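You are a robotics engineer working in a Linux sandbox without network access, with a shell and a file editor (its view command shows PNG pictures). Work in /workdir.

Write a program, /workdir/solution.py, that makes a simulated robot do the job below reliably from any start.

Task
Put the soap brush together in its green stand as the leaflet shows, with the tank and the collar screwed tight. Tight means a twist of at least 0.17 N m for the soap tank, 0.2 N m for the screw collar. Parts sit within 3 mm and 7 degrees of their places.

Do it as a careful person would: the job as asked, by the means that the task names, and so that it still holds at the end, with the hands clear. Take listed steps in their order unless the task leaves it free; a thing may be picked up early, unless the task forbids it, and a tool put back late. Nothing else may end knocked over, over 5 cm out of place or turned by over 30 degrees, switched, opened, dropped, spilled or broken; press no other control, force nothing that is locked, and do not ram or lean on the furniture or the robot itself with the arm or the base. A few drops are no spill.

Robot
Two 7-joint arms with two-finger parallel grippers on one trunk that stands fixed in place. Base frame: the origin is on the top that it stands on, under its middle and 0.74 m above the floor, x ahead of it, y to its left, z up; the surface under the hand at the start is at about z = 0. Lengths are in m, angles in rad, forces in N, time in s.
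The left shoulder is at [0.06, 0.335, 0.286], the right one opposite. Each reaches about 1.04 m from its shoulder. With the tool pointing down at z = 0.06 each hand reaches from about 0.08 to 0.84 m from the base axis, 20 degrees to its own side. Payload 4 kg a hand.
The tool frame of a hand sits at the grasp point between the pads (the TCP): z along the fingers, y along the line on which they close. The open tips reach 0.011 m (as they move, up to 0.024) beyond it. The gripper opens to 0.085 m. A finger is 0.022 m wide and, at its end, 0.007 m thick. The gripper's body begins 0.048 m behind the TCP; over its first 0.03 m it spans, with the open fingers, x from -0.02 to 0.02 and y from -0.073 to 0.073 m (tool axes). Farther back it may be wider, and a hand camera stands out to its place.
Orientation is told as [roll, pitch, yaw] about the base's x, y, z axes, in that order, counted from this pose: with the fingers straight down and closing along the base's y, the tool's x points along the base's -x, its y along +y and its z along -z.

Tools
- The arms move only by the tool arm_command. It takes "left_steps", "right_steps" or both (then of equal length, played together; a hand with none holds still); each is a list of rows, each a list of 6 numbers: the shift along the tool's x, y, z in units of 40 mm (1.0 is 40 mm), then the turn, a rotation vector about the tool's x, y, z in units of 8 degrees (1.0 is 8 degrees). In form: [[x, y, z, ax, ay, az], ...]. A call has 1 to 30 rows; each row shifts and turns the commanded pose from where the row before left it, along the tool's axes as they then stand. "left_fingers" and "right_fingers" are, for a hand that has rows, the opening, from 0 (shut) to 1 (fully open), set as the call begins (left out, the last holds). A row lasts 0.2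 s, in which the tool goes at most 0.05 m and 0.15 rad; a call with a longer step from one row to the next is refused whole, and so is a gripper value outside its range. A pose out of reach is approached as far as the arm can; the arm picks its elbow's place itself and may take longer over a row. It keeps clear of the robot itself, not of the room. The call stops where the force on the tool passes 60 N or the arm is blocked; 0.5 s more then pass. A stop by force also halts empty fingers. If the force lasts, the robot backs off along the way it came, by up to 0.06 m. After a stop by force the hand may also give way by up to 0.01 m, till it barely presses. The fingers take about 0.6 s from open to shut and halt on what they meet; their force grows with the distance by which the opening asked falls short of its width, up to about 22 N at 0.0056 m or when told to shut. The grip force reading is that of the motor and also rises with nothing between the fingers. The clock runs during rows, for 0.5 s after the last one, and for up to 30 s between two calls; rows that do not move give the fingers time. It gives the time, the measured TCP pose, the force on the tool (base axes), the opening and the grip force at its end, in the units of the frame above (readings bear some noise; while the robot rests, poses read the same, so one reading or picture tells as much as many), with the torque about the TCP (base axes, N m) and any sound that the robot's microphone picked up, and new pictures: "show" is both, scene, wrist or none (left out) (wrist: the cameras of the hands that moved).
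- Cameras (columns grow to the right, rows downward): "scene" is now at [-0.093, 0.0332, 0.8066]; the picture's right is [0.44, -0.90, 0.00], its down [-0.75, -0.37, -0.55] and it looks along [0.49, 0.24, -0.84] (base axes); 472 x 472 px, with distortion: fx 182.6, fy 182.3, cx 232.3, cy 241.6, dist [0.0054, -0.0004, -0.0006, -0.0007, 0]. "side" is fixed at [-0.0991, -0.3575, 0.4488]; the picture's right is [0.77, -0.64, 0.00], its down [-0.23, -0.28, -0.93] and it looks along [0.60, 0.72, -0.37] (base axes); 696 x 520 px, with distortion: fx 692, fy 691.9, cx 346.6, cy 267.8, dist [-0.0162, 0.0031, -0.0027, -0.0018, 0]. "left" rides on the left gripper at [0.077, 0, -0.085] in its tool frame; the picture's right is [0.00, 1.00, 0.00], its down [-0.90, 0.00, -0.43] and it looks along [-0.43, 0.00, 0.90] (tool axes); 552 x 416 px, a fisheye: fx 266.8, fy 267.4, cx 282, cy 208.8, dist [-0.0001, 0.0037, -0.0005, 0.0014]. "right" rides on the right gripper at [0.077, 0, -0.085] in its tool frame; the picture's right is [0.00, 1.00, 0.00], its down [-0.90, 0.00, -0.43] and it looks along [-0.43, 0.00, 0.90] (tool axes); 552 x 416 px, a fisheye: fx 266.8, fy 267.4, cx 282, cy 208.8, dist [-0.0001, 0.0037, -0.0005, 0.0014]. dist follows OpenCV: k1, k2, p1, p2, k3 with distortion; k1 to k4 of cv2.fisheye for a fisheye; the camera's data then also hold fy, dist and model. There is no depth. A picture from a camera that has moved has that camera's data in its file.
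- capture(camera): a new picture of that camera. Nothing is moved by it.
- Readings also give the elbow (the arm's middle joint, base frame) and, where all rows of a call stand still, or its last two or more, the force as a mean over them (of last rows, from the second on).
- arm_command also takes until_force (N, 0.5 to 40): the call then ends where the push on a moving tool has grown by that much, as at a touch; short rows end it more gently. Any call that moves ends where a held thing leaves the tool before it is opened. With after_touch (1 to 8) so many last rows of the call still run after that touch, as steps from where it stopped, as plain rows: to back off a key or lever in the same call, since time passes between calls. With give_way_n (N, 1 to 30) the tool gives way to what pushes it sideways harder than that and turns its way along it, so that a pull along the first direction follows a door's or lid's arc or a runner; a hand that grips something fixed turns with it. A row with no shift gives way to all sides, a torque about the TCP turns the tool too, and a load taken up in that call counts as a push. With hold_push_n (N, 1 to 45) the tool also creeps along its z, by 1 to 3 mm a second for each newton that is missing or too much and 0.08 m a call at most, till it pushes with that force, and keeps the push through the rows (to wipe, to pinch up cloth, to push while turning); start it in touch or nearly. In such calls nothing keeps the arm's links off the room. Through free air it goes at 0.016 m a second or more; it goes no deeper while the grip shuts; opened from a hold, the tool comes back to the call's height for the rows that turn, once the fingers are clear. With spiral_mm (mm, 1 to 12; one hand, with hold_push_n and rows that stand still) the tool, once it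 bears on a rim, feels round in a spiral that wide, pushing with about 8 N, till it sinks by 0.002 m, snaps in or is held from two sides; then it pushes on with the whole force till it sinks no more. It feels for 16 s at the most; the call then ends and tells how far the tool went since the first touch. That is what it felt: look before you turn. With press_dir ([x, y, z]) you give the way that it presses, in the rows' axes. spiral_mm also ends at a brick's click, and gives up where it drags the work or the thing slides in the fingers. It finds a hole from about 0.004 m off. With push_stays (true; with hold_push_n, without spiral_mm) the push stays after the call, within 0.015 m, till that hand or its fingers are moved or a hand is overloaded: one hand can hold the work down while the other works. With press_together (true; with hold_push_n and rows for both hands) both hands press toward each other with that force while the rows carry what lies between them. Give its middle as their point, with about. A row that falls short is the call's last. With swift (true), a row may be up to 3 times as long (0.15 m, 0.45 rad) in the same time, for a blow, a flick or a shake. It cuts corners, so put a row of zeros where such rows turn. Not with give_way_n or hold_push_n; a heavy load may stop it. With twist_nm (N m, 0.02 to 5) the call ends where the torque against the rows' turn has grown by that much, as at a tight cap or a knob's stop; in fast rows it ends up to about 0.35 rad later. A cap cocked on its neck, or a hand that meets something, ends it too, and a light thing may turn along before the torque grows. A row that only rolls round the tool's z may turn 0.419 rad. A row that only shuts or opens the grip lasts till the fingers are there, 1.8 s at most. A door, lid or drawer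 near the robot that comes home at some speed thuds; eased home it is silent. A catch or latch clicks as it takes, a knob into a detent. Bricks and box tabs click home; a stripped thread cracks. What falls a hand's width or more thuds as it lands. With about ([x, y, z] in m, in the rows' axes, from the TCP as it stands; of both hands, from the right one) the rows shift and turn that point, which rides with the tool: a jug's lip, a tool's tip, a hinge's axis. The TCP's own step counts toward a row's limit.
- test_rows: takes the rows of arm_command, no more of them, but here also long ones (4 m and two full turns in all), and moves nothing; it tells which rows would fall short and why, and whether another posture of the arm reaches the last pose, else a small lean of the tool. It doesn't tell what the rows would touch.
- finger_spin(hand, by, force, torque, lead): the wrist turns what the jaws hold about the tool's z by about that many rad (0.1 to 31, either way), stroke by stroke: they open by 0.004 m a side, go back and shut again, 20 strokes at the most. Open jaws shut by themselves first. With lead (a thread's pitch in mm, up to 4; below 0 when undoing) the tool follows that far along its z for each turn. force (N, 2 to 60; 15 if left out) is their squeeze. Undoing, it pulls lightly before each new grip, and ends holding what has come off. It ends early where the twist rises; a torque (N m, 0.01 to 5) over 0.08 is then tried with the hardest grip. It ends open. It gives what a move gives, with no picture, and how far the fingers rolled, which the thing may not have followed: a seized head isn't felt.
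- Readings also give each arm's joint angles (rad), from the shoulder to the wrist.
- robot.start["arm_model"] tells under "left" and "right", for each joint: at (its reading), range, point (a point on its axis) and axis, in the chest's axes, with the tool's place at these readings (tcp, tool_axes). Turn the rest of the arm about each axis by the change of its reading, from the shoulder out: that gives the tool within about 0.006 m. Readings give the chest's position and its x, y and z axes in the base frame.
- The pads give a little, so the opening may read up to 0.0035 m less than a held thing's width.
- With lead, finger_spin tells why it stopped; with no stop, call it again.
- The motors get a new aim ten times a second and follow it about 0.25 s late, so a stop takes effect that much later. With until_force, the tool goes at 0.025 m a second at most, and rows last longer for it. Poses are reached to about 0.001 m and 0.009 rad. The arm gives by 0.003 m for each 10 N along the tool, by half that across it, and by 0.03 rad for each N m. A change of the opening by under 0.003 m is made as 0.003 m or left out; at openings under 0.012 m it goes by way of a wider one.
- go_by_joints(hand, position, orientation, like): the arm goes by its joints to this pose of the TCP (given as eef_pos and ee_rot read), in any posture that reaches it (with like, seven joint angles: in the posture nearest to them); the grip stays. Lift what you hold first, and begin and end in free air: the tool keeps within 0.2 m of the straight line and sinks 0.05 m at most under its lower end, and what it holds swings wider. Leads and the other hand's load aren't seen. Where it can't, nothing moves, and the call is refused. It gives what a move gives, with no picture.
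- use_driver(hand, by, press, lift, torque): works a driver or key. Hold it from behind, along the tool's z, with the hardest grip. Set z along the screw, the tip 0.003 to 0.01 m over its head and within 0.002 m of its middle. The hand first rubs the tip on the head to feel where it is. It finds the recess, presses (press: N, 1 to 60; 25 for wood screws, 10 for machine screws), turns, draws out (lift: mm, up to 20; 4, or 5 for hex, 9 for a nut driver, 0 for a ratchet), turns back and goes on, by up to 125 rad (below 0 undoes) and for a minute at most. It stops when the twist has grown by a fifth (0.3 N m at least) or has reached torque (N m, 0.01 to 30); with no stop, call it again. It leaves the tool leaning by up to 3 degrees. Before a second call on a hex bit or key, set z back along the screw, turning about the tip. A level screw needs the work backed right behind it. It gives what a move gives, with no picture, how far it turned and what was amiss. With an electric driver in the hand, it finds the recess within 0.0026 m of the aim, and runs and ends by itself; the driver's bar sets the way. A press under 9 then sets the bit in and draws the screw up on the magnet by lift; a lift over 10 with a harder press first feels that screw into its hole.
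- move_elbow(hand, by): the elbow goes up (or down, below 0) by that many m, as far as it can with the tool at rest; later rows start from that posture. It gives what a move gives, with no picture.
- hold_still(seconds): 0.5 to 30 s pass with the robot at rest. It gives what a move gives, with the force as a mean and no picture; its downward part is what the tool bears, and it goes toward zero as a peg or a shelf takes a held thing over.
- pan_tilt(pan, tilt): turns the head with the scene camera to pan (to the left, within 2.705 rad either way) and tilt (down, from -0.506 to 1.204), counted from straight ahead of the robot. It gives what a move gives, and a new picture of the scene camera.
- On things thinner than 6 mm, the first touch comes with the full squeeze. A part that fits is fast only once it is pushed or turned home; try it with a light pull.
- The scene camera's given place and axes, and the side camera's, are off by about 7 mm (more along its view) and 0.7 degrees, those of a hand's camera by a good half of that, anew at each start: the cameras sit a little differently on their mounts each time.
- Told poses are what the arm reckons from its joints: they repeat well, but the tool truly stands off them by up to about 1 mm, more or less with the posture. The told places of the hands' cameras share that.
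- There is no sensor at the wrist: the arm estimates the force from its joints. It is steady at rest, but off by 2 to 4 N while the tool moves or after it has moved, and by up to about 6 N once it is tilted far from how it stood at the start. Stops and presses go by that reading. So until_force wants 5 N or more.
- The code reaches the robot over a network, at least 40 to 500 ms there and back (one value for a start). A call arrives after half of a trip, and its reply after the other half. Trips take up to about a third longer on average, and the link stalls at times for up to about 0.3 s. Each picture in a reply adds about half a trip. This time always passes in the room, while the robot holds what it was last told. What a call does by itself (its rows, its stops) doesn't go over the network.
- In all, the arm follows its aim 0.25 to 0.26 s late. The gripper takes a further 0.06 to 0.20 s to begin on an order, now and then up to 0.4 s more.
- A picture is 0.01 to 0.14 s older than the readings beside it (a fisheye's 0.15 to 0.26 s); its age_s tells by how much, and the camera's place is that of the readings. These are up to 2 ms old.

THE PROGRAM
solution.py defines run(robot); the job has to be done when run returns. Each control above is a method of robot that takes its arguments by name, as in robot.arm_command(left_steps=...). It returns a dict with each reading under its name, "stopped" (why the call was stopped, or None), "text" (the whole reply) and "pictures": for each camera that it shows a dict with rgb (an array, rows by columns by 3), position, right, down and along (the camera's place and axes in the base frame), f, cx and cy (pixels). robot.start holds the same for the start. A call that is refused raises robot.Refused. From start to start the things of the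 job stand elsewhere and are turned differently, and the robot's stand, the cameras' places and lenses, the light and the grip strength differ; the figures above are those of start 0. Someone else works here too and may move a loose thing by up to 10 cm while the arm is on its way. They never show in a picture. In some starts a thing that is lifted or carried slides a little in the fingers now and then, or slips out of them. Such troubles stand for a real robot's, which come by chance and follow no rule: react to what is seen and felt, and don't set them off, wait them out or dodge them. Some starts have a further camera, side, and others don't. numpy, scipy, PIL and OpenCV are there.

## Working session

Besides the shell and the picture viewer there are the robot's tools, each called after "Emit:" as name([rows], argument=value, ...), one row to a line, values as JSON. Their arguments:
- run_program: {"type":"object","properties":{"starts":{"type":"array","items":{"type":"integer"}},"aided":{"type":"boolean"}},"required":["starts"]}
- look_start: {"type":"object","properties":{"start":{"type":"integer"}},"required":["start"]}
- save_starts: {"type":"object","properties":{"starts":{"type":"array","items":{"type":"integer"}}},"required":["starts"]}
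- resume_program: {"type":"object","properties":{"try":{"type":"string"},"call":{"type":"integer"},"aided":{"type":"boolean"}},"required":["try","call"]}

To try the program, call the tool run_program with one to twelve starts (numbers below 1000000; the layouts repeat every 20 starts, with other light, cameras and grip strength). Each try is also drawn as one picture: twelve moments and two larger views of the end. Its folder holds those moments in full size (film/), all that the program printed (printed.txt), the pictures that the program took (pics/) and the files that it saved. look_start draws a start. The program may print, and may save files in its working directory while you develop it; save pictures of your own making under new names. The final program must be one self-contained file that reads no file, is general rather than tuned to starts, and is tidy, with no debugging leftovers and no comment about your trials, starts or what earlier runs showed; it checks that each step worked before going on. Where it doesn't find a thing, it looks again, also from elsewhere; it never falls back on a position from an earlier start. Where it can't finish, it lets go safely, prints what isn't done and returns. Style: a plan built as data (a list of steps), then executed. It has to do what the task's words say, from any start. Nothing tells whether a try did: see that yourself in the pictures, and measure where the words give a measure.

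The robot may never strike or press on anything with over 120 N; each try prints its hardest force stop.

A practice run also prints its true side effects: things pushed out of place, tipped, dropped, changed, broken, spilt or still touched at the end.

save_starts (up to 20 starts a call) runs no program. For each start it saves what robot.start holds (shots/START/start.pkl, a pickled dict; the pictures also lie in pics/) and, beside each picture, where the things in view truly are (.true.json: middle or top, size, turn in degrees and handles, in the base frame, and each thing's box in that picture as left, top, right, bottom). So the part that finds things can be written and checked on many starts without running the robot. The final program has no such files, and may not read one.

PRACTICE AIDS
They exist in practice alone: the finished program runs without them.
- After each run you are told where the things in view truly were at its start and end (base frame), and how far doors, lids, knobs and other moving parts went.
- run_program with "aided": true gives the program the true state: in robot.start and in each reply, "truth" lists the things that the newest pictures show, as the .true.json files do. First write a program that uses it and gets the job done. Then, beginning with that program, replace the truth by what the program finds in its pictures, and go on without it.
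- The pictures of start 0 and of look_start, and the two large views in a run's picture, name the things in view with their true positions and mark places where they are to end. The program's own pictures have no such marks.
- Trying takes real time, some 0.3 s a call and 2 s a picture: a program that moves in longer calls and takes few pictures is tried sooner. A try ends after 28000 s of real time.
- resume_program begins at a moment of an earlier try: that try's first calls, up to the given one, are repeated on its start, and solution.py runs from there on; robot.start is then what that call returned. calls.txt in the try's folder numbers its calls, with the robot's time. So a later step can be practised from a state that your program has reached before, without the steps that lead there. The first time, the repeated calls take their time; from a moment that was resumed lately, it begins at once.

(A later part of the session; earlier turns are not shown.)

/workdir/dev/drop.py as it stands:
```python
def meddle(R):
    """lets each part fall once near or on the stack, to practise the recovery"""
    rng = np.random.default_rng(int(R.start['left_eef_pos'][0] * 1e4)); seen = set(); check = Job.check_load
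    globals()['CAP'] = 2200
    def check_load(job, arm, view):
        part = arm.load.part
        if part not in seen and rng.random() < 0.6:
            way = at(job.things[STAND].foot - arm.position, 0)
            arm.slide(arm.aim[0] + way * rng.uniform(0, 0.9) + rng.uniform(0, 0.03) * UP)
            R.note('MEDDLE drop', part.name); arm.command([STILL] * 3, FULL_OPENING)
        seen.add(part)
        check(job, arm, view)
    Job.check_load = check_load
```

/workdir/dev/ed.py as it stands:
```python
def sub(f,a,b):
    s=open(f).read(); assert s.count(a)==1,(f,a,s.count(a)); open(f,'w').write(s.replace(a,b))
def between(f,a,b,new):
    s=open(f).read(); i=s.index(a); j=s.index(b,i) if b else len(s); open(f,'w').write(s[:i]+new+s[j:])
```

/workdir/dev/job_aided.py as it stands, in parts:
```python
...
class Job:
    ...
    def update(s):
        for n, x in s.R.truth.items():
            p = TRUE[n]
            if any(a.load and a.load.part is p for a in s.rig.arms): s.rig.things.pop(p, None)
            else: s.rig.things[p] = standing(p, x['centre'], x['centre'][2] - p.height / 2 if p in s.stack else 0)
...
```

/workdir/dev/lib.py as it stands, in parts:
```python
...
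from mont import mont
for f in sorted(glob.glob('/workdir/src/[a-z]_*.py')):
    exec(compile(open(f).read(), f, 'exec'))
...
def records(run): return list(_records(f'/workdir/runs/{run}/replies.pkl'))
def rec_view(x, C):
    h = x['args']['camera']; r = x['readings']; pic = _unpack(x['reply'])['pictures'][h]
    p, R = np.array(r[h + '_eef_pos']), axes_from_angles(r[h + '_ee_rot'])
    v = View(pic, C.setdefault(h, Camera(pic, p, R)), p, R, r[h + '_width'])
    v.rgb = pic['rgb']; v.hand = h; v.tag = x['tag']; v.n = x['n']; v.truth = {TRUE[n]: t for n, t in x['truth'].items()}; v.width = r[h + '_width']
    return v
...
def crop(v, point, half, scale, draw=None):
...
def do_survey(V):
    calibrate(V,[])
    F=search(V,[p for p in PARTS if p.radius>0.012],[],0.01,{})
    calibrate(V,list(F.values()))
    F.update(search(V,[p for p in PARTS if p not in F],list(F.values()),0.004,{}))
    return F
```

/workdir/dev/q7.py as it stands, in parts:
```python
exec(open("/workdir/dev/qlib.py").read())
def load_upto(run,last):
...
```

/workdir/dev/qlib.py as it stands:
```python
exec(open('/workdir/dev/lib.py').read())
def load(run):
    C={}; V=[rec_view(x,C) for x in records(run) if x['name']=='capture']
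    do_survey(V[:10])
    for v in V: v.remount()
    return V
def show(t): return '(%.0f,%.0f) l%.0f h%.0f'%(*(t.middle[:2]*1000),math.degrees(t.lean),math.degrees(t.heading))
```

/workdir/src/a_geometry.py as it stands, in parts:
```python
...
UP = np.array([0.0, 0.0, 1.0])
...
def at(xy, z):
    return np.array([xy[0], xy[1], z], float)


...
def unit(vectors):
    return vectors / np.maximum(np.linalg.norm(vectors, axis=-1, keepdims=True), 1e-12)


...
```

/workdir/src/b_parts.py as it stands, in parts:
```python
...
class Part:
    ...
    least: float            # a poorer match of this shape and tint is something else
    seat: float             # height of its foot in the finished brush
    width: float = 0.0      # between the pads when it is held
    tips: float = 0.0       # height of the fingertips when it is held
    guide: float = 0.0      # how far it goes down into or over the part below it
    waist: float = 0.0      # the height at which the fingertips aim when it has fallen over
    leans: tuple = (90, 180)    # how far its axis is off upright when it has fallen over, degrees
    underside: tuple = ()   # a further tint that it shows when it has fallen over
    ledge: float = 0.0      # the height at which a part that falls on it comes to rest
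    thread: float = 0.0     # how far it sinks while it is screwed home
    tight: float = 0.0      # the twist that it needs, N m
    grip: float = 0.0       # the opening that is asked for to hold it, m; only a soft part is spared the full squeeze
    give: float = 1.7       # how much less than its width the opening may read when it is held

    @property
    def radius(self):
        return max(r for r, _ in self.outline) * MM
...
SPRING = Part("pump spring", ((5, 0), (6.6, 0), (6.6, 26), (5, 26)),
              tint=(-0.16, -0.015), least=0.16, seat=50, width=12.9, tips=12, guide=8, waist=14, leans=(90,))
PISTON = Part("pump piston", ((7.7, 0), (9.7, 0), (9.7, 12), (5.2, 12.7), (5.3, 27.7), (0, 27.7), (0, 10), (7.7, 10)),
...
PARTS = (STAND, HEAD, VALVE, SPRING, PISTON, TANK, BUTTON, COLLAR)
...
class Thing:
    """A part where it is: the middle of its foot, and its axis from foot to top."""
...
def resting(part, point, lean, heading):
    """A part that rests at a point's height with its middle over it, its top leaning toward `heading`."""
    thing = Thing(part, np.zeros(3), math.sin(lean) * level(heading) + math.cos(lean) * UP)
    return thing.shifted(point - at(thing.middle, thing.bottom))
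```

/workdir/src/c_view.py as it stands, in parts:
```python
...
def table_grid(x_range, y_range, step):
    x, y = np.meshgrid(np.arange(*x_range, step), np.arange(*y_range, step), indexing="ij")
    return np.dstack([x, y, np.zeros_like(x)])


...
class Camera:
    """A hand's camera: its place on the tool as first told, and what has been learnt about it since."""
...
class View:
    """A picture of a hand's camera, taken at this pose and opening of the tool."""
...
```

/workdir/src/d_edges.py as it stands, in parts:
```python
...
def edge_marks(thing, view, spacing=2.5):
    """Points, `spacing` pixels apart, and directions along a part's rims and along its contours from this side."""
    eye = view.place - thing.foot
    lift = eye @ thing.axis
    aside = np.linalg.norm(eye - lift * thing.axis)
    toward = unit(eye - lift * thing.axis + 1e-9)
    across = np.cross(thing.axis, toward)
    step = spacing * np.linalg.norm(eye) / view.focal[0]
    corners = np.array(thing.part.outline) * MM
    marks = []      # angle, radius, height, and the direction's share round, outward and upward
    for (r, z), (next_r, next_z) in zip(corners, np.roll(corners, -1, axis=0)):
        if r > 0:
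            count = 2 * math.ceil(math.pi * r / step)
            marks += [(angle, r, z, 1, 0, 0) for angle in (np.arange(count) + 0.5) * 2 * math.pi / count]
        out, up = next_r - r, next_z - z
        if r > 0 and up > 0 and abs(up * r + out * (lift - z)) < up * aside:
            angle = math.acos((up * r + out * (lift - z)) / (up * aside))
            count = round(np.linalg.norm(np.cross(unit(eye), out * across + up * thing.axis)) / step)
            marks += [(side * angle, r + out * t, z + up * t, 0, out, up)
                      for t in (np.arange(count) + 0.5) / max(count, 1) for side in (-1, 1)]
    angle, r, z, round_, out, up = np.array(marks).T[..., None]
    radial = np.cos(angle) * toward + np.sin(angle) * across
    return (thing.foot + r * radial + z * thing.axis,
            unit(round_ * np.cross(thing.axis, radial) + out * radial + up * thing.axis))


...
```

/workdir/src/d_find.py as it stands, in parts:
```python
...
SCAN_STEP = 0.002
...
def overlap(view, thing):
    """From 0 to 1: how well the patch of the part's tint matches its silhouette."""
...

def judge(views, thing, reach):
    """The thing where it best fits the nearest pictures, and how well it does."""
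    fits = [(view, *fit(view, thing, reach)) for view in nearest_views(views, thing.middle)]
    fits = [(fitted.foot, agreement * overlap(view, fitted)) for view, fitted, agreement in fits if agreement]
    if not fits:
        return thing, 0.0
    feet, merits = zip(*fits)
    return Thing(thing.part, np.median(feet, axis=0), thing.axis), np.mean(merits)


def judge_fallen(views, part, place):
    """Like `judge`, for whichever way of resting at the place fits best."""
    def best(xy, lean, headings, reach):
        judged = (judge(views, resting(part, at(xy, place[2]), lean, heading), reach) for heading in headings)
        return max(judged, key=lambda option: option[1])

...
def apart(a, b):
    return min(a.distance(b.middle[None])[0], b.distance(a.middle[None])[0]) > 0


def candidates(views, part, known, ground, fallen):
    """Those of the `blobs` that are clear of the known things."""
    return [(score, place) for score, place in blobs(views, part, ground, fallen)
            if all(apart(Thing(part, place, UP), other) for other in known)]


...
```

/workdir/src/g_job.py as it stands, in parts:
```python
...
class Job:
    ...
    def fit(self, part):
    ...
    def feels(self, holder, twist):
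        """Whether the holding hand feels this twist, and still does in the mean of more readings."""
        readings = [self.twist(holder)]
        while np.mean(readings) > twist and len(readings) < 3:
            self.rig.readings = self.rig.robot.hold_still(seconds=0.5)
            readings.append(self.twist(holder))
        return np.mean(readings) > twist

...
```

View /workdir/runs/039_start120/film.png

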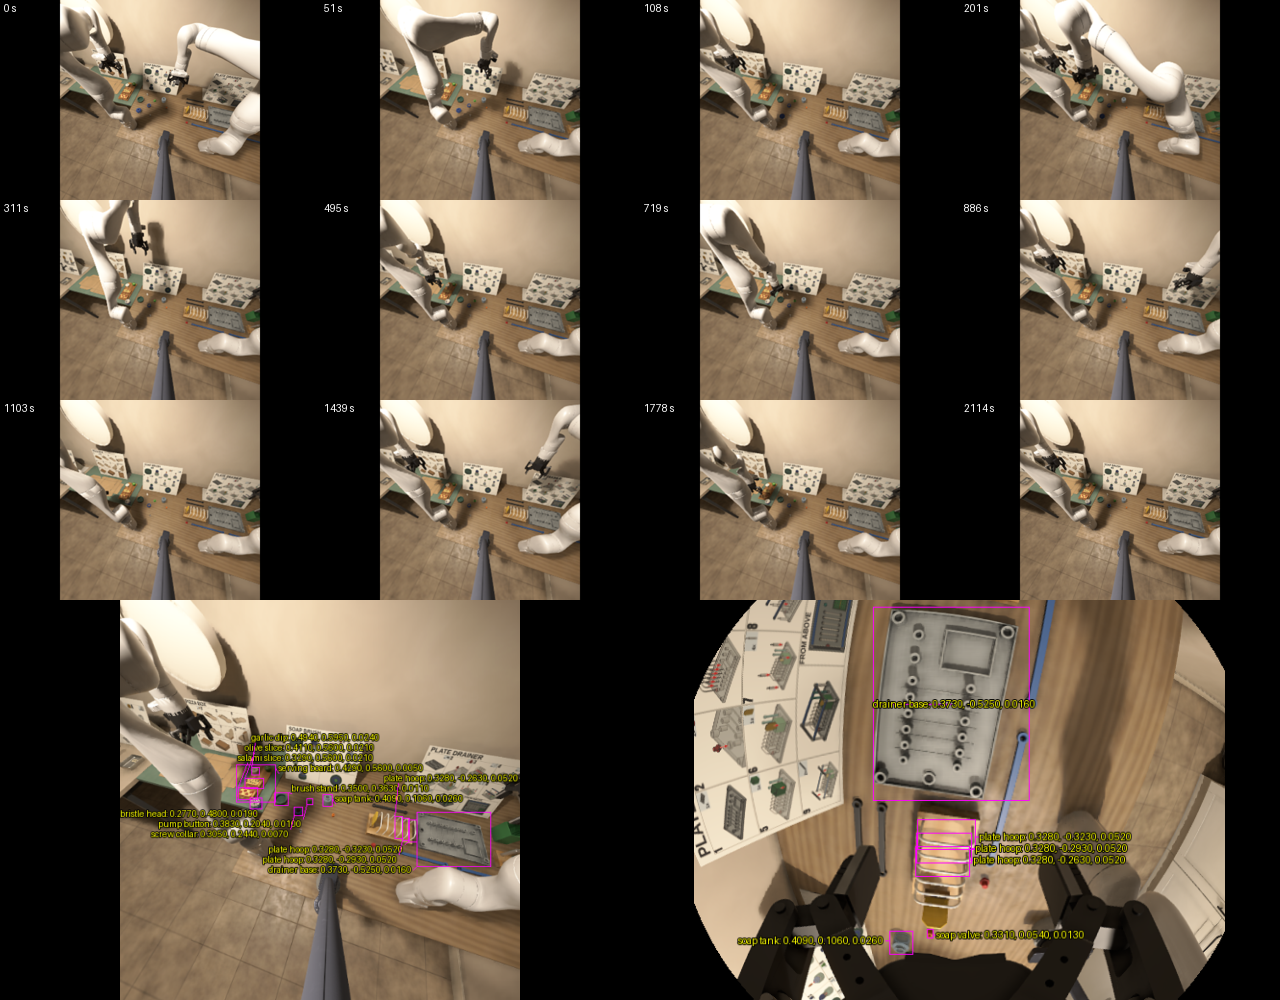

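```bash
cd /workdir && cat > dev/s1.py <<'EOF'
exec(open('/workdir/dev/qlib.py').read())
out=[]
for run in sys.argv[2:]:
    run=os.path.basename(run)
    R=[x for x in records(run) if x['name']=='capture']
    if not any(x['tag'].startswith('seek') for x in R): continue
    C={}; V=[rec_view(x,C) for x in R[:10]]
    do_survey(V)
    S=[x for x in R if x['tag'].startswith('seek')]
    pairs=[]; i=0
    while i+1<len(S):
        a,b=S[i],S[i+1]; h=a['args']['camera']
        if b['args']['camera']==h and a['tag']==b['tag'] and np.linalg.norm(np.subtract(a['readings'][h+'_eef_pos'],b['readings'][h+'_eef_pos'])[:2])<0.005: pairs.append((a,b)); i+=2
        else: i+=1
    for a,b in pairs[:14]:
        views=[rec_view(a,C),rec_view(b,C)]
        part=[p for p in PARTS if a['tag'].endswith(p.name)][0]
        truth=views[1].truth
        known=[Thing(p,np.array(t['centre'])-UP*p.height/2,UP) for p,t in truth.items() if p is not part]
        point=at(views[0].tcp,0)
        ground = table_grid(*np.add.outer(point[:2], [-0.09, 0.09]), SCAN_STEP)
        for score,place in candidates(views,part,known,ground,True)[:4]:
            thing,merit=judge_fallen(views,part,place)
            if not all(apart(thing,o) for o in known): continue
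            err=np.linalg.norm(thing.middle-truth[part]['centre'])
            fits=[(v,*fit(v,thing,0.002)) for v in views]
            ag=[g for v,f,g in fits]; ov=[overlap(v,f) if g else 0 for v,f,g in fits]
            out.append((run,a['n'],part.name,err,score,merit,ag,ov,math.degrees(thing.lean),truth[part]['tilt'],np.linalg.norm((thing.middle-point)[:2])))
    pickle.dump(out,open(sys.argv[1],'wb'))
EOF
export OMP_NUM_THREADS=1
(timeout 560 python dev/s1.py /tmp/s1a.pkl runs/039_* > /tmp/s1a.log 2>&1 &) ; timeout 560 python dev/s1.py /tmp/s1b.pkl runs/038_* runs/037_* runs/036_* runs/035_* runs/034_* runs/033_* 2>&1 | tail; sleep 5; cat /tmp/s1a.log
```

```text
(no output)
```

```bash
cd /workdir && grep -n "PRINT\|MEDDLE\|judge_fallen\|search_near\|== seek\|valve(\|choose_" runs/039_start121/log.txt | cut -c1-200 | sed -n 18,75p
```

```text
145:PRINT Setback: the soap valve has slipped out of the fingers.
193:== seek soap valve
198:  # judge_fallen soap valve [  4.4   1.3 -22.8] l0 h0 0.05
199:  # search_near None
209:  # judge_fallen soap valve [ -78.  -232.4  -27.8] l90 h67 0.04
210:  # judge_fallen soap valve [ -30.7 -262.4  -27.8] l90 h82 0.01
211:  # judge_fallen soap valve [ -27.4 -209.2  -27.8] l90 h-3 0.04
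212:  # judge_fallen soap valve [ -91.6 -265.9  -27.8] l90 h87 0.03
213:  # search_near None
223:  # judge_fallen soap valve [ -66.  -231.2  -27.8] l90 h22 0.04
224:  # judge_fallen soap valve [ -45.3 -273.6  -22.8] l0 h0 0.03
225:  # judge_fallen soap valve [ -48.2 -291.3  -27.8] l90 h-23 0.06
226:  # judge_fallen soap valve [ -42.5 -245.2  -27.8] l90 h-52 0.02
227:  # search_near None
254:== seek soap valve
263:  # judge_fallen soap valve [ -77.3 -238.6  -27.8] l90 h-93 0.04
264:  # judge_fallen soap valve [ -47.  -262.2  -27.8] l90 h-105 0.03
265:  # judge_fallen soap valve [ -82.7 -264.6  -22.8] l0 h0 0.02
266:  # judge_fallen soap valve [-105.2 -266.9  -27.8] l90 h-96 0.01
267:  # search_near None
274:  # judge_fallen soap valve [  4.9   1.1 -22.8] l0 h0 0.05
275:  # search_near None
286:  # judge_fallen soap valve [ -72.6 -228.3  -27.8] l90 h-159 0.03
287:  # judge_fallen soap valve [ -38.1 -270.3  -22.8] l0 h0 0.04
288:  # judge_fallen soap valve [ -55.5 -301.7  -27.8] l90 h157 0.03
289:  # judge_fallen soap valve [ -40.2 -241.1  -22.8] l0 h0 0.03
290:  # search_near None
295:  # judge_fallen soap valve [ 0.5 -2.2 16.2] l90 h-177 0.12
296:  # search_near None
324:== seek soap valve
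329:  # judge_fallen soap valve [  3.5   1.9 -22.8] l0 h0 0.06
330:  # search_near None
340:  # judge_fallen soap valve [ -74.8 -242.9  -22.8] l0 h0 0.04
341:  # judge_fallen soap valve [-116.1 -212.4  -27.8] l90 h66 0.02
342:  # judge_fallen soap valve [ -81.  -271.6  -27.8] l90 h-90 0.05
343:  # judge_fallen soap valve [-103.2 -269.4  -27.8] l90 h-84 0.04
344:  # search_near None
353:  # judge_fallen soap valve [ -73.7 -229.8  -27.8] l90 h-173 0.03
354:  # judge_fallen soap valve [ -56.6 -233.2  -27.8] l90 h-171 0.04
355:  # judge_fallen soap valve [ -50.2 -282.1  -27.8] l90 h-27 0.02
356:  # judge_fallen soap valve [ -57.3 -296.8  -27.8] l90 h-127 0.04
357:  # search_near None
363:  # judge_fallen soap valve [ 0.8 -0.5 21.2] l0 h0 0.33
364:  # search_near [ 0.8 -0.5 21.2] l0 h0
365:  # choose_grasp ('left', 0.013, 0.0, 0.0, 0.0)
378:PRINT Setback: the fingers did not close on the soap valve.
426:== seek soap valve
436:  # judge_fallen soap valve [ -8.3 505.6 -27.8] l90 h18 0.05
437:  # judge_fallen soap valve [-86.3 472.5 -27.8] l90 h-93 0.06
438:  # judge_fallen soap valve [-61.8 426.7 -27.8] l90 h-172 0.04
439:  # judge_fallen soap valve [-77.  445.2 -27.8] l90 h27 0.04
440:  # search_near None
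448:  # judge_fallen soap valve [  7.2   0.6 -22.8] l0 h0 0.16
449:  # search_near None
455:  # judge_fallen soap valve [-49.9 438.4 -27.8] l90 h15 0.02
456:  # judge_fallen soap valve [-20.9 459.4 -27.8] l90 h-178 0.04
457:  # judge_fallen soap valve [-83.1 438.  -22.8] l0 h0 0.03
458:  # judge_fallen soap valve [  2.8 429.2 -27.8] l90 h-177 0.08
```

```bash
cd /workdir && cat > /tmp/a.py <<'EOF'
import pickle,numpy as np
D=pickle.load(open('/tmp/s1a.pkl','rb'))+pickle.load(open('/tmp/s1b.pkl','rb'))
least={'bristle head':.3,'soap valve':.11,'pump spring':.16,'pump piston':.25,'soap tank':.25,'pump button':.22,'screw collar':.3}
print(len(D))
for name in least:
    T=[d for d in D if d[2]==name and d[3]<0.008]; F=[d for d in D if d[2]==name and d[3]>0.02]
    print('==',name,len(T),len(F),'thr',round(.6*least[name],3))
    f=lambda d:'%s:%d e%.0f s%.2f m%.2f p%.2f ag%s ov%s l%.0f/%s d%.0f'%(d[0][-8:],d[1],d[3]*1000,d[4],d[5],d[4]*d[5],np.round(d[6],2),np.round(d[7],2),d[8],d[9],d[10]*1000)
    for d in sorted(T,key=lambda d:d[4]*d[5])[:5]: print('  T',f(d))
    for d in sorted(F,key=lambda d:-d[4]*d[5])[:4]: print('  F',f(d))
EOF
python /tmp/a.py
```

```text
529
== bristle head 31 170 thr 0.18
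  T start120:223 e1 s0.32 m0.35 p0.11 ag[0.49 0.54] ov[0.69 0.69] l180/180 d67
  T start120:169 e0 s0.36 m0.32 p0.12 ag[0.53 0.43] ov[0.66 0.69] l180/180 d62
  T start120:280 e1 s0.41 m0.33 p0.13 ag[0.55 0.5 ] ov[0.6  0.64] l180/180 d20
  T start120:395 e0 s0.45 m0.34 p0.16 ag[0.54 0.52] ov[0.67 0.63] l180/180 d24
  T start109:87 e1 s0.58 m0.37 p0.21 ag[0.49 0.64] ov[0.62 0.68] l90/87 d10
  F _start76:187 e811 s0.51 m0.27 p0.14 ag[0.29 0.57] ov[0.47 0.69] l180/180 d66
  F _start76:181 e812 s0.46 m0.23 p0.11 ag[0.51 0.28] ov[0.65 0.47] l180/180 d77
  F start117:94 e363 s0.49 m0.21 p0.10 ag[0.17 0.52] ov[0.37 0.67] l180/0 d80
  F _start76:239 e812 s0.51 m0.19 p0.10 ag[0.51 0.15] ov[0.65 0.38] l180/180 d80
== soap valve 19 73 thr 0.066
  T _start66:141 e1 s0.89 m0.33 p0.29 ag[0.38 0.38] ov[0.86 0.88] l90/90 d0
  T _start66:260 e1 s0.77 m0.44 p0.34 ag[0.41 0.66] ov[0.88 0.8 ] l90/90 d1
  T _start76:131 e1 s0.81 m0.43 p0.35 ag[0.63 0.52] ov[0.74 0.77] l0/0 d1
  T _start76:101 e1 s0.84 m0.44 p0.37 ag[0.51 0.59] ov[0.84 0.77] l90/90 d3
  T start109:311 e1 s0.86 m0.45 p0.39 ag[0.51 0.58] ov[0.74 0.9 ] l90/90 d3
  F start123:167 e56 s0.26 m0.12 p0.03 ag[0.22 0.34] ov[0.   0.73] l90/0 d40
  F start121:250 e29 s0.36 m0.09 p0.03 ag[0.3  0.01] ov[0.58 0.04] l90/0 d7
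  F start122:432 e206 s0.32 m0.09 p0.03 ag[0.25 0.44] ov[0.12 0.36] l90/14 d3
  F start121:149 e30 s0.35 m0.08 p0.03 ag[ 0.31 -0.04] ov[0.68 0.02] l90/0 d9
== pump spring 29 70 thr 0.096
  T _start76:173 e4 s0.79 m0.11 p0.09 ag[0.32 0.43] ov[0.33 0.56] l90/90 d8
  T start116:351 e2 s0.68 m0.15 p0.11 ag[0.29 0.18] ov[0.61 0.51] l90/90 d8
  T start116:307 e1 s0.80 m0.15 p0.12 ag[0.25 0.22] ov[0.66 0.61] l90/90 d2
  T _start66:161 e2 s0.81 m0.15 p0.13 ag[0.25 0.27] ov[0.62 0.58] l90/90 d1
  T start116:263 e1 s0.74 m0.17 p0.13 ag[0.35 0.21] ov[0.71 0.46] l90/90 d4
  F _start76:173 e57 s0.83 m0.14 p0.11 ag[0.29 0.  ] ov[0.47 0.  ] l90/90 d57
  F start122:259 e60 s0.84 m0.12 p0.10 ag[0.31 0.  ] ov[0.38 0.  ] l90/0 d61
  F _start95:111 e83 s0.57 m0.17 p0.10 ag[0.42 0.43] ov[0.27 0.39] l90/0 d83
  F _start95:111 e70 s0.50 m0.18 p0.09 ag[0.34 0.44] ov[0.54 0.38] l90/0 d70
== pump piston 24 40 thr 0.15
  T _start76:322 e4 s0.40 m0.17 p0.07 ag[0.43 0.33] ov[0.73 0.56] l105/105 d6
  T start122:335 e0 s0.64 m0.32 p0.20 ag[0.51 0.73] ov[0.58 0.46] l0/0 d4
  T start118:161 e1 s0.81 m0.41 p0.33 ag[0.6  0.69] ov[0.87 0.43] l105/105 d3
  T start106:122 e1 s0.67 m0.50 p0.34 ag[0.77 0.71] ov[0.66 0.69] l0/0 d2
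  T start118:197 e1 s0.73 m0.48 p0.35 ag[0.56 0.68] ov[0.63 0.89] l0/0 d7
  F start107:173 e104 s0.60 m0.11 p0.07 ag[0.19 0.31] ov[0.42 0.45] l105/0 d105
  F start118:197 e49 s0.73 m0.09 p0.06 ag[0.21 0.  ] ov[0.42 0.  ] l180/0 d52
  F start122:335 e101 s0.74 m0.07 p0.05 ag[0.   0.27] ov[0.   0.25] l105/0 d101
  F start118:161 e103 s0.66 m0.08 p0.05 ag[0.13 0.3 ] ov[0.36 0.35] l105/105 d103
== soap tank 17 20 thr 0.15
  T start107:574 e1 s0.61 m0.60 p0.36 ag[0.76 0.77] ov[0.76 0.81] l180/180 d8
  T start107:623 e0 s0.59 m0.68 p0.40 ag[0.   0.75] ov[0.   0.91] l180/180 d83
  T start107:278 e1 s0.92 m0.53 p0.49 ag[0.6  0.52] ov[0.95 0.95] l90/90 d4
  T _start92:133 e0 s0.93 m0.56 p0.52 ag[0.67 0.62] ov[0.86 0.86] l0/0 d2
  T _start86:137 e1 s0.89 m0.59 p0.52 ag[0.67 0.72] ov[0.83 0.87] l0/0 d0
  F _start66:274 e497 s0.41 m0.15 p0.06 ag[0.24 0.24] ov[0.57 0.63] l90/90 d64
  F start107:574 e83 s0.28 m0.11 p0.03 ag[0.25 0.12] ov[0.56 0.51] l90/180 d89
  F _start66:274 e497 s0.31 m0.10 p0.03 ag[0.17 0.22] ov[0.39 0.59] l90/90 d76
  F start107:574 e83 s0.29 m0.10 p0.03 ag[0.06 0.37] ov[0.56 0.47] l90/180 d87
== pump button 16 1 thr 0.132
  T _start91:294 e0 s0.93 m0.63 p0.58 ag[0.63 0.68] ov[0.96 0.95] l0/0 d2
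  T _start82:246 e1 s0.93 m0.63 p0.59 ag[0.7  0.61] ov[0.96 0.95] l0/0 d0
  T _start66:472 e0 s0.93 m0.66 p0.62 ag[0.66 0.75] ov[0.95 0.94] l0/0 d1
  T _start66:516 e0 s0.93 m0.68 p0.63 ag[0.68 0.76] ov[0.96 0.94] l0/0 d1
  T start118:374 e1 s0.94 m0.69 p0.65 ag[0.81 0.65] ov[0.95 0.93] l108/108 d32
  F start103:308 e108 s0.29 m0.13 p0.04 ag[ 0.54 -0.03] ov[0.44 0.17] l180/0 d108
== screw collar 8 0 thr 0.18
  T start119:510 e1 s0.66 m0.66 p0.44 ag[0.71 0.75] ov[0.92 0.88] l180/180 d1
  T start119:528 e0 s0.73 m0.65 p0.47 ag[0.71 0.68] ov[0.94 0.92] l90/90 d11
  T start123:421 e1 s0.64 m0.75 p0.48 ag[0.83 0.82] ov[0.87 0.94] l180/180 d1
  T _start87:241 e1 s0.66 m0.77 p0.51 ag[0.84 0.9 ] ov[0.89 0.88] l0/0 d2
  T start123:446 e1 s0.75 m0.69 p0.52 ag[0.73 0.72] ov[0.95 0.93] l90/90 d4
```

```bash
cd /workdir && cat > /tmp/a.py <<'EOF'
import pickle,numpy as np
D=pickle.load(open('/tmp/s1a.pkl','rb'))+pickle.load(open('/tmp/s1b.pkl','rb'))
least={'bristle head':.3,'soap valve':.11,'pump spring':.16,'pump piston':.25,'soap tank':.25,'pump button':.22,'screw collar':.3}
def mm(d):
    m=[max(a*o,0) for a,o in zip(d[6],d[7]) if a]
    return np.array(m or [0])
R={'cur':lambda d:d[4]*d[5],'sqrt':lambda d:d[4]**.5*d[5],'min*s':lambda d:mm(d).min()*d[4],'min*sq':lambda d:mm(d).min()*d[4]**.5,'geo*sq':lambda d:np.sqrt(mm(d).prod()*(0.08 if len(mm(d))<2 else 1))*d[4]**.5,'geo*s':lambda d:np.sqrt(mm(d).prod()*(0.08 if len(mm(d))<2 else 1))*d[4]}
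for name in least:
    T=[d for d in D if d[2]==name and d[3]<0.008]; F=[d for d in D if d[2]==name and d[3]>0.02]
    print('==',name,len(T),len(F))
    for k,r in R.items():
        print('  %-7s'%k,'T',np.round(np.sort([r(d) for d in T])[:6]/least[name],2),'F',np.round(np.sort([r(d) for d in F])[::-1][:5]/least[name],2))
EOF
python /tmp/a.py
cat > dev/s2.py <<'EOF'
exec(open('/workdir/dev/qlib.py').read())
ims=[]
for run,ns in [('039_start116',(263,264,269,270,307,311,312,351)),('039_start117',(249,250)),('039_start122',(259,))]:
    R=[x for x in records(run) if x['name']=='capture']; C={}; V=[rec_view(x,C) for x in R[:10]]; do_survey(V)
    for x in R:
        if any(abs(x['n']-n)<1 for n in ns):
            v=rec_view(x,C); t=v.truth[SPRING]; print(run,x['n'],x['tag'],t['centre'],t['yaw'],t['tilt'])
            im=crop(v,t['centre'],40,4); ims.append(im)
while len(ims)%5: ims.append(ims[0]*0)
cv2.imwrite('/workdir/m.png',np.vstack([np.hstack(ims[i:i+5]) for i in range(0,len(ims),5)]))
EOF
python dev/s2.py
```

```text
== bristle head 31 170
  cur     T [0.37 0.39 0.45 0.52 0.7  0.95] F [0.45 0.36 0.34 0.33 0.31]
  sqrt    T [0.65 0.66 0.7  0.77 0.93 1.14] F [0.64 0.52 0.48 0.47 0.46]
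  min*s   T [0.36 0.36 0.43 0.5  0.58 0.8 ] F [0.24 0.24 0.23 0.22 0.21]
  min*sq  T [0.59 0.64 0.68 0.74 0.76 0.95] F [0.39 0.33 0.32 0.3  0.29]
  geo*sq  T [0.51 0.55 0.55 0.56 0.65 0.67] F [0.55 0.47 0.41 0.38 0.35]
  geo*s   T [0.34 0.36 0.36 0.38 0.38 0.39] F [0.39 0.32 0.28 0.27 0.25]
== soap valve 19 73
  cur     T [2.64 3.12 3.21 3.37 3.52 3.99] F [0.29 0.28 0.27 0.25 0.24]
  sqrt    T [2.8  3.55 3.56 3.68 3.8  4.19] F [0.56 0.47 0.47 0.43 0.42]
  min*s   T [2.53 2.62 2.92 2.95 3.27 3.71] F [0.17 0.15 0.13 0.13 0.12]
  min*sq  T [2.78 2.88 3.15 3.27 3.57 4.05] F [0.29 0.25 0.24 0.23 0.22]
  geo*sq  T [2.8  3.48 3.54 3.66 3.73 4.2 ] F [0.39 0.35 0.31 0.31 0.29]
  geo*s   T [2.64 3.06 3.19 3.35 3.45 3.99] F [0.21 0.2  0.18 0.18 0.18]
== pump spring 29 70
  cur     T [0.56 0.66 0.76 0.79 0.8  0.82] F [0.71 0.62 0.6  0.57 0.37]
  sqrt    T [0.63 0.79 0.85 0.87 0.92 0.93] F [0.81 0.8  0.78 0.68 0.42]
  min*s   T [0.39 0.41 0.45 0.49 0.52 0.63] F [0.71 0.62 0.53 0.4  0.37]
  min*sq  T [0.46 0.47 0.52 0.55 0.59 0.76] F [0.78 0.75 0.68 0.53 0.42]
  geo*sq  T [0.66 0.79 0.84 0.84 0.87 0.88] F [0.79 0.65 0.59 0.56 0.43]
  geo*s   T [0.55 0.7  0.72 0.76 0.77 0.78] F [0.56 0.54 0.51 0.49 0.38]
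== pump piston 24 40
  cur     T [0.27 0.81 1.32 1.34 1.4  1.41] F [0.26 0.26 0.2  0.2  0.19]
  sqrt    T [0.43 1.01 1.47 1.54 1.59 1.63] F [0.34 0.3  0.29 0.25 0.25]
  min*s   T [0.3  0.76 0.91 0.96 1.03 1.08] F [0.26 0.2  0.19 0.14 0.12]
  min*sq  T [0.47 0.95 1.   1.06 1.21 1.22] F [0.3  0.24 0.24 0.21 0.16]
  geo*sq  T [0.61 1.01 1.41 1.49 1.53 1.55] F [0.32 0.29 0.28 0.25 0.22]
  geo*s   T [0.39 0.81 1.27 1.34 1.35 1.36] F [0.25 0.24 0.22 0.18 0.18]
== soap tank 17 20
  cur     T [1.45 1.6  1.96 2.06 2.09 2.13] F [0.24 0.13 0.12 0.12 0.12]
  sqrt    T [1.86 2.04 2.09 2.14 2.21 2.29] F [0.37 0.24 0.22 0.22 0.21]
  min*s   T [1.39 1.6  1.84 1.97 1.98 1.98] F [0.22 0.11 0.1  0.08 0.07]
  min*sq  T [1.78 1.91 2.06 2.08 2.09 2.09] F [0.35 0.15 0.15 0.14 0.13]
  geo*sq  T [0.72 1.86 2.04 2.14 2.21 2.28] F [0.37 0.21 0.2  0.18 0.17]
  geo*s   T [0.55 1.45 1.96 2.06 2.09 2.12] F [0.23 0.12 0.12 0.11 0.11]
== pump button 16 1
  cur     T [2.65 2.67 2.8  2.87 2.95 3.06] F [0.18]
  sqrt    T [2.74 2.77 2.9  2.98 3.04 3.14] F [0.33]
  min*s   T [2.47 2.56 2.58 2.64 2.73 2.94] F [0.]
  min*sq  T [2.56 2.66 2.66 2.73 2.84 3.03] F [0.]
  geo*sq  T [2.74 2.76 2.9  2.98 3.02 3.14] F [0.]
  geo*s   T [2.65 2.66 2.8  2.86 2.92 3.06] F [0.]
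== screw collar 8 0
  cur     T [1.46 1.58 1.6  1.7  1.74 1.77] F []
  sqrt    T [1.79 1.85 1.99 2.   2.1  2.11] F []
  min*s   T [1.45 1.53 1.56 1.66 1.69 1.7 ] F []
  min*sq  T [1.78 1.79 1.94 1.96 2.   2.04] F []
  geo*sq  T [1.79 1.84 1.99 1.99 2.09 2.1 ] F []
  geo*s   T [1.46 1.57 1.6  1.7  1.73 1.77] F []
039_start116 263 seek pump spring [0.367, 0.085, 0.006] 151.0 90
039_start116 270 pick pump spring [0.367, 0.085, 0.006] 151.0 90
039_start116 307 seek pump spring [0.367, 0.085, 0.006] 151.0 90
039_start116 312 pick pump spring [0.367, 0.085, 0.006] 151.0 90
039_start116 351 seek pump spring [0.367, 0.085, 0.006] 151.0 90
039_start117 250 pick pump spring [0.382, 0.163, 0.006] 176.0 90
039_start122 259 seek pump spring [0.349, 0.1, 0.013] 52.0 0
```

View /workdir/m.png

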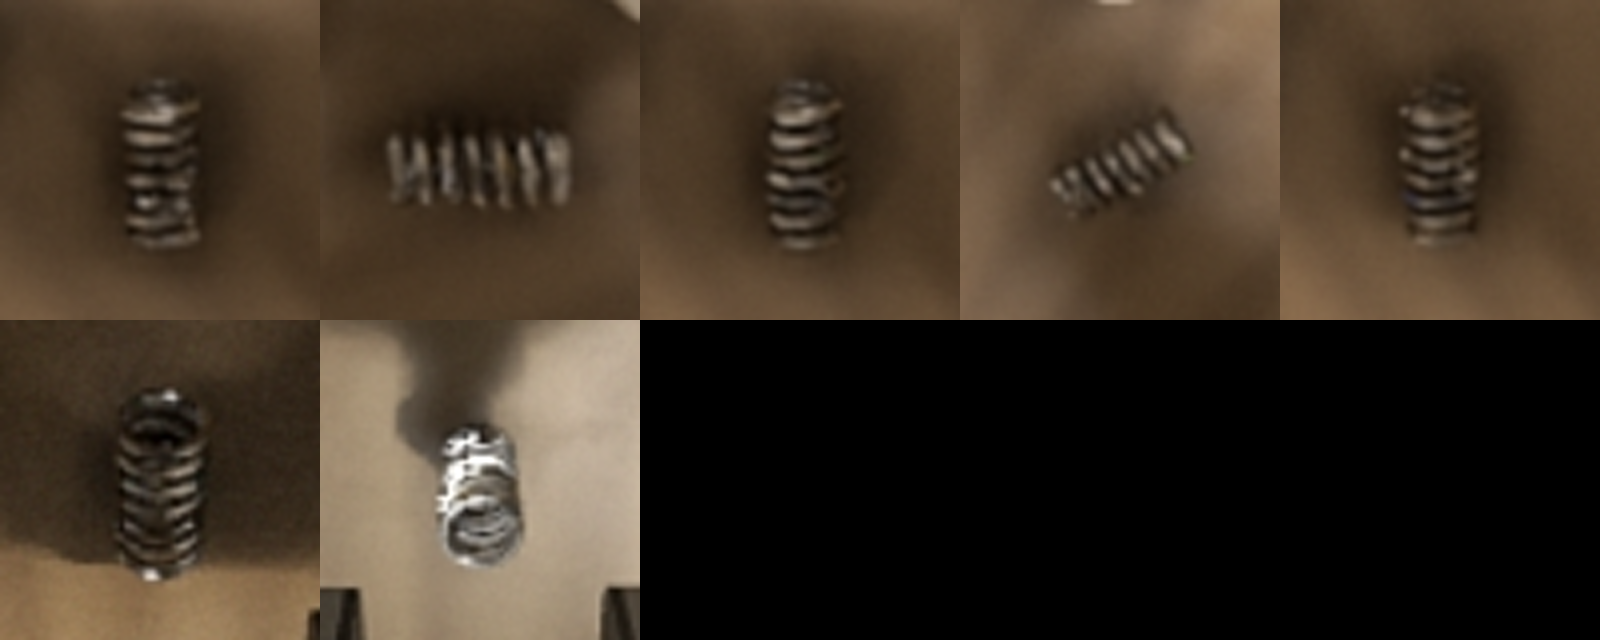

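```bash
cd /workdir && cat > /tmp/e.py <<'EOF'
exec(open('/workdir/dev/ed.py').read())
A,B,C,E,F,M,P,G=['/workdir/src/'+x+'.py' for x in 'a_geometry b_parts c_view d_edges d_find e_motion f_plans g_job'.split()]
sub(B,'''    ledge: float = 0.0 ''','''    coils: int = 0          # how many turns of wire it shows when it lies on its side
    ledge: float = 0.0 ''')
sub(B,'''width=12.9, tips=12, guide=8, waist=14, leans=(90,))''','''width=12.9, tips=12, guide=8, waist=14, leans=(90,),
              coils=6)''')
sub(E,'''    marks = []      # angle, radius, height, and the direction's share round, outward and upward
    for (r, z), (next_r, next_z) in zip(corners, np.roll(corners, -1, axis=0)):
''','''    if thing.lies and thing.part.coils:
        corners = np.vstack([corners[0], np.linspace(corners[1], corners[2], thing.part.coils + 1), corners[3]])
    marks = []      # angle, radius, height, and the direction's share round, outward and upward
    for (r, z), (next_r, next_z) in zip(corners, np.roll(corners, -1, axis=0)):
''')
sub(F,'''def judge(views, thing, reach):
    """The thing where it best fits the nearest pictures, and how well it does."""''','''def judge(views, thing, reach, pool=np.mean):
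    """The thing where it best fits the nearest pictures, and how well it does in all of them."""''')
sub(F,'thing.axis), np.mean(merits)','thing.axis), pool(merits)')
sub(F,'lean, heading), reach) for heading in headings)','lean, heading), reach, min) for heading in headings)')
EOF
python /tmp/e.py
export OMP_NUM_THREADS=1
(timeout 560 python dev/s1.py /tmp/s1a.pkl runs/039_* > /tmp/s1a.log 2>&1 &) ; timeout 560 python dev/s1.py /tmp/s1b.pkl runs/038_* runs/037_* runs/036_* runs/035_* runs/034_* runs/033_* 2>&1 | tail; sleep 20; cat /tmp/s1a.log; pgrep -f s1.py; python /tmp/a.py | grep -v geo
```

```text
== bristle head 31 170
  cur     T [0.35 0.36 0.44 0.5  0.58 0.8 ] F [0.3  0.28 0.25 0.25 0.24]
  sqrt    T [0.6  0.63 0.69 0.74 0.76 0.96] F [0.44 0.39 0.38 0.35 0.32]
  min*s   T [0.36 0.36 0.43 0.5  0.58 0.8 ] F [0.25 0.24 0.22 0.21 0.21]
  min*sq  T [0.59 0.64 0.68 0.74 0.76 0.95] F [0.35 0.32 0.3  0.3  0.3 ]
== soap valve 19 72
  cur     T [2.55 2.63 2.94 2.95 3.29 3.73] F [0.16 0.14 0.13 0.13 0.13]
  sqrt    T [2.8  2.9  3.18 3.27 3.59 4.07] F [0.27 0.26 0.24 0.23 0.22]
  min*s   T [2.53 2.62 2.95 2.95 3.27 3.71] F [0.16 0.14 0.13 0.13 0.12]
  min*sq  T [2.78 2.88 3.18 3.27 3.57 4.05] F [0.27 0.24 0.24 0.23 0.21]
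== pump spring 32 67
  cur     T [0.34 0.49 0.54 0.63 0.64 0.65] F [0.6  0.51 0.33 0.3  0.19]
  sqrt    T [0.38 0.56 0.66 0.7  0.74 0.76] F [0.66 0.55 0.39 0.37 0.26]
  min*s   T [0.3  0.48 0.55 0.62 0.64 0.65] F [0.6  0.51 0.33 0.19 0.19]
  min*sq  T [0.34 0.54 0.66 0.71 0.74 0.74] F [0.66 0.56 0.37 0.25 0.24]
== pump piston 24 40
  cur     T [0.29 0.76 0.95 0.96 1.03 1.08] F [0.26 0.2  0.19 0.17 0.14]
  sqrt    T [0.45 0.96 1.04 1.07 1.21 1.22] F [0.3  0.24 0.24 0.21 0.2 ]
  min*s   T [0.53 0.76 0.95 0.96 1.03 1.08] F [0.26 0.2  0.19 0.16 0.14]
  min*sq  T [0.83 0.95 1.04 1.06 1.21 1.22] F [0.3  0.24 0.24 0.21 0.2 ]
== soap tank 17 20
  cur     T [1.39 1.6  1.83 1.97 1.98 2.01] F [0.22 0.13 0.1  0.1  0.08]
  sqrt    T [1.78 1.9  2.06 2.09 2.09 2.11] F [0.35 0.25 0.15 0.14 0.14]
  min*s   T [1.39 1.6  1.84 1.97 1.98 2.  ] F [0.22 0.14 0.11 0.1  0.08]
  min*sq  T [1.78 1.91 2.06 2.09 2.09 2.1 ] F [0.35 0.26 0.15 0.15 0.14]
== pump button 16 1
  cur     T [2.47 2.56 2.58 2.64 2.73 2.94] F [0.04]
  sqrt    T [2.56 2.66 2.67 2.73 2.84 3.03] F [0.08]
  min*s   T [2.47 2.56 2.58 2.64 2.73 2.94] F [0.]
  min*sq  T [2.56 2.66 2.66 2.73 2.84 3.03] F [0.]
== screw collar 8 0
  cur     T [1.46 1.53 1.56 1.66 1.69 1.7 ] F []
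  sqrt    T [1.79 1.79 1.95 1.96 2.   2.04] F []
  min*s   T [1.45 1.53 1.56 1.66 1.69 1.7 ] F []
  min*sq  T [1.78 1.79 1.94 1.96 2.   2.04] F []
```

```bash
cd /workdir && cat > /tmp/b.py <<'EOF'
import pickle,numpy as np
D=pickle.load(open('/tmp/s1a.pkl','rb'))+pickle.load(open('/tmp/s1b.pkl','rb'))
f=lambda d:'%s:%d e%.0f s%.2f m%.2f p%.2f ag%s ov%s l%.0f/%s d%.0f'%(d[0],d[1],d[3]*1000,d[4],d[5],d[4]**.5*d[5],np.round(d[6],2),np.round(d[7],2),d[8],d[9],d[10]*1000)
for d in sorted([d for d in D if d[2]=='pump spring'],key=lambda d:-d[4]**.5*d[5])[:42]: print(f(d))
EOF
python /tmp/b.py
```

```text
034_start66:181 e0 s0.92 m0.53 p0.50 ag[0.62 0.59] ov[0.85 0.91] l0/0 d1
039_start117:317 e1 s0.91 m0.45 p0.43 ag[0.69 0.61] ov[0.72 0.74] l0/0 d2
039_start118:84 e0 s0.90 m0.42 p0.40 ag[0.59 0.5 ] ov[0.86 0.84] l0/0 d5
037_start95:111 e1 s0.92 m0.40 p0.39 ag[0.76 0.53] ov[0.64 0.75] l0/0 d1
035_start86:78 e1 s0.84 m0.40 p0.37 ag[0.57 0.51] ov[0.7  0.91] l0/0 d1
035_start82:110 e1 s0.79 m0.41 p0.37 ag[0.53 0.63] ov[0.78 0.77] l0/0 d2
034_start76:283 e0 s0.88 m0.37 p0.34 ag[0.7  0.62] ov[0.89 0.6 ] l0/0 d0
036_start57:88 e0 s0.84 m0.35 p0.32 ag[0.54 0.66] ov[0.74 0.53] l0/0 d0
035_start83:122 e1 s0.84 m0.32 p0.29 ag[0.53 0.7 ] ov[0.6  0.56] l0/0 d3
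039_start122:259 e2 s0.83 m0.30 p0.27 ag[0.62 0.64] ov[0.47 0.78] l0/0 d2
035_start83:98 e2 s0.92 m0.26 p0.25 ag[0.41 0.47] ov[0.64 0.81] l0/0 d5
039_start122:235 e1 s0.79 m0.23 p0.21 ag[0.41 0.49] ov[0.56 0.5 ] l90/90 d1
039_start122:235 e1 s0.72 m0.23 p0.20 ag[0.41 0.5 ] ov[0.56 0.5 ] l90/90 d1
039_start117:287 e1 s0.83 m0.19 p0.17 ag[0.32 0.35] ov[0.6  0.54] l90/90 d5
033_start66:160 e1 s0.89 m0.18 p0.17 ag[0.25 0.29] ov[0.74 0.62] l90/90 d3
039_start116:307 e2 s0.84 m0.17 p0.15 ag[0.32 0.27] ov[0.55 0.6 ] l90/90 d1
034_start76:261 e3 s0.81 m0.17 p0.15 ag[0.28 0.3 ] ov[0.64 0.55] l90/90 d1
039_start116:307 e2 s0.80 m0.17 p0.15 ag[0.31 0.27] ov[0.55 0.6 ] l90/90 d1
033_start66:265 e2 s0.83 m0.16 p0.15 ag[0.34 0.24] ov[0.63 0.65] l90/90 d1
039_start122:218 e1 s0.64 m0.17 p0.14 ag[0.42 0.37] ov[0.41 0.49] l90/90 d4
039_start116:404 e1 s0.73 m0.15 p0.13 ag[0.29 0.3 ] ov[0.52 0.51] l90/90 d2
039_start116:263 e2 s0.81 m0.15 p0.13 ag[0.28 0.3 ] ov[0.63 0.48] l90/90 d4
033_start66:265 e1 s0.85 m0.14 p0.13 ag[0.26 0.2 ] ov[0.74 0.64] l90/90 d2
039_start122:218 e1 s0.64 m0.16 p0.13 ag[0.38 0.37] ov[0.41 0.49] l90/90 d4
039_start116:404 e1 s0.74 m0.15 p0.13 ag[0.28 0.3 ] ov[0.53 0.51] l90/90 d3
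039_start116:263 e2 s0.74 m0.15 p0.13 ag[0.28 0.3 ] ov[0.63 0.48] l90/90 d4
034_start76:215 e2 s0.81 m0.14 p0.12 ag[0.22 0.3 ] ov[0.6  0.48] l90/90 d4
039_start116:351 e2 s0.78 m0.13 p0.12 ag[0.36 0.25] ov[0.63 0.54] l90/90 d8
034_start66:161 e3 s0.81 m0.12 p0.11 ag[0.19 0.29] ov[0.67 0.53] l90/90 d1
034_start76:173 e57 s0.83 m0.12 p0.11 ag[0.25 0.  ] ov[0.47 0.  ] l90/90 d56
039_start116:351 e2 s0.68 m0.13 p0.11 ag[0.36 0.24] ov[0.63 0.54] l90/90 d7
039_start117:243 e1 s0.78 m0.10 p0.09 ag[0.43 0.19] ov[0.51 0.51] l90/90 d5
039_start122:259 e56 s0.84 m0.10 p0.09 ag[0.23 0.  ] ov[0.42 0.  ] l90/0 d57
035_start83:122 e95 s0.61 m0.08 p0.06 ag[0.03 0.33] ov[0.01 0.24] l0/0 d97
034_start76:173 e2 s0.79 m0.07 p0.06 ag[0.2  0.27] ov[0.3  0.48] l90/90 d6
039_start117:317 e54 s0.78 m0.07 p0.06 ag[0.23 0.  ] ov[0.29 0.  ] l90/0 d54
034_start76:283 e16 s0.65 m0.06 p0.05 ag[0.16 0.19] ov[0.38 0.35] l90/0 d14
037_start95:111 e79 s0.57 m0.05 p0.04 ag[0.   0.29] ov[0.   0.18] l0/0 d79
039_start122:259 e70 s0.51 m0.06 p0.04 ag[0.   0.27] ov[0.   0.21] l90/0 d68
039_start122:259 e20 s0.68 m0.04 p0.04 ag[0.21 0.17] ov[0.22 0.27] l90/0 d20
037_start95:111 e81 s0.50 m0.05 p0.03 ag[0.35 0.13] ov[0.28 0.33] l90/0 d80
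039_start122:449 e134 s0.33 m0.06 p0.03 ag[0.28 0.26] ov[0.21 0.23] l90/31 d79
```

```bash
cd /workdir && cat > dev/s3.py <<'EOF'
exec(open('/workdir/dev/qlib.py').read())
D=pickle.load(open('/tmp/s1a.pkl','rb'))+pickle.load(open('/tmp/s1b.pkl','rb'))
want={}
for d in D:
    if d[2]=='pump spring' and d[9]==90 and d[3]<0.008: want.setdefault(d[0],set()).add(d[1])
out=[]
for run,ns in want.items():
    R=[x for x in records(run) if x['name']=='capture']; C={}; V=[rec_view(x,C) for x in R[:10]]; do_survey(V)
    for i,x in enumerate(R):
        if x['n'] in ns:
            vs=[rec_view(y,C) for y in R[i:i+4] if y['tag'].endswith('spring') and y['truth']['pump spring']['centre']==x['truth']['pump spring']['centre']]
            for v in vs: v.tints; v.slopes
            t=vs[0].truth[SPRING]
            th,m=judge_fallen(vs[:2],SPRING,at(t['centre'],0))
            out.append((run,x['n'],[(dict(rgb=v.rgb,f=v.focal[0],fy=v.focal[1],cx=v.centre[0],cy=v.centre[1],dist=v.dist),v.camera.__dict__,v.tcp,v.tool,v.opening) for v in vs],t,th.heading))
pickle.dump(out,open('/tmp/springs.pkl','wb')); print(len(out))
EOF
python dev/s3.py
cat > dev/s4.py <<'EOF'
exec(open('/workdir/dev/qlib.py').read())
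S=[]
for run,n,vs,t,h in pickle.load(open('/tmp/springs.pkl','rb')):
    V=[]
    for pic,cam,tcp,tool,op in vs:
        c=Camera.__new__(Camera); c.__dict__.update(cam); V.append(View(pic,c,tcp,tool,op))
    S.append((run,n,V,t,h))
em=edge_marks
def variant(keep):
    def f(thing,view,spacing=2.5):
        p,d=em(thing,view,spacing); k=keep(thing,view,p,d); return p[k],d[k]
    return f
def front(thing,view,p,d,c):
    off=p-thing.foot; rad=unit(off-np.outer(off@thing.axis,thing.axis)); return (rad*unit(view.place-p)).sum(1)>c
VAR={'all':lambda t,v,p,d:np.ones(len(p),bool),'rims':lambda t,v,p,d:np.abs(d@t.axis)<0.5,'rimsfront':lambda t,v,p,d:(np.abs(d@t.axis)<0.5)&front(t,v,p,d,0.3)}
for coils in (0,5,6,7):
  object.__setattr__(SPRING,'coils',coils)
  for name,keep in VAR.items():
    edge_marks=variant(keep); A=[];Er=[]
    for run,n,V,t,h in S:
        th=resting(SPRING,at(t['centre'],0),math.pi/2,h)
        for v in V:
            f,a=fit(v,th,0.006); A.append(a); e=f.middle-t['centre']; Er.append((e@th.axis,e@np.cross(UP,th.axis)))
    Er=np.abs(Er)*1000
    print(coils,name,len(A),np.round(np.percentile(A,[0,10,50]),2),'along',np.round(np.percentile(Er[:,0],[50,90,100]),1),'across',np.round(np.percentile(Er[:,1],[50,90,100]),1))
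EOF
python dev/s4.py
```

```text
14
0 all 50 [0.   0.19 0.32] along [0.5 4.  4.6] across [0.8 2.6 7.5]
0 rims 50 [0.   0.25 0.4 ] along [0.8 4.3 6.7] across [0.8 3.7 7.3]
0 rimsfront 50 [0.   0.24 0.51] along [0.5 4.6 9.3] across [0.7 2.5 5.1]
5 all 50 [0.   0.18 0.29] along [1.1 3.8 5.4] across [0.7 2.4 6.6]
5 rims 50 [0.   0.17 0.34] along [1.1 4.1 6. ] across [0.8 2.9 6.6]
5 rimsfront 50 [0.   0.19 0.36] along [0.7 3.8 6.8] across [0.5 1.9 4.3]
6 all 50 [0.   0.21 0.3 ] along [0.8 3.6 4.9] across [0.8 2.5 5.7]
6 rims 50 [0.   0.2  0.35] along [0.9 4.2 4.9] across [0.8 2.7 5.5]
6 rimsfront 50 [0.   0.24 0.39] along [0.6 3.3 5.9] across [0.8 2.  3.8]
7 all 50 [0.   0.19 0.32] along [0.7 3.7 4.2] across [0.7 1.5 4. ]
7 rims 50 [0.   0.18 0.34] along [0.5 3.8 6.4] across [0.8 2.8 6.5]
7 rimsfront 50 [0.   0.18 0.37] along [0.5 3.2 6.7] across [0.9 2.  3.2]
```

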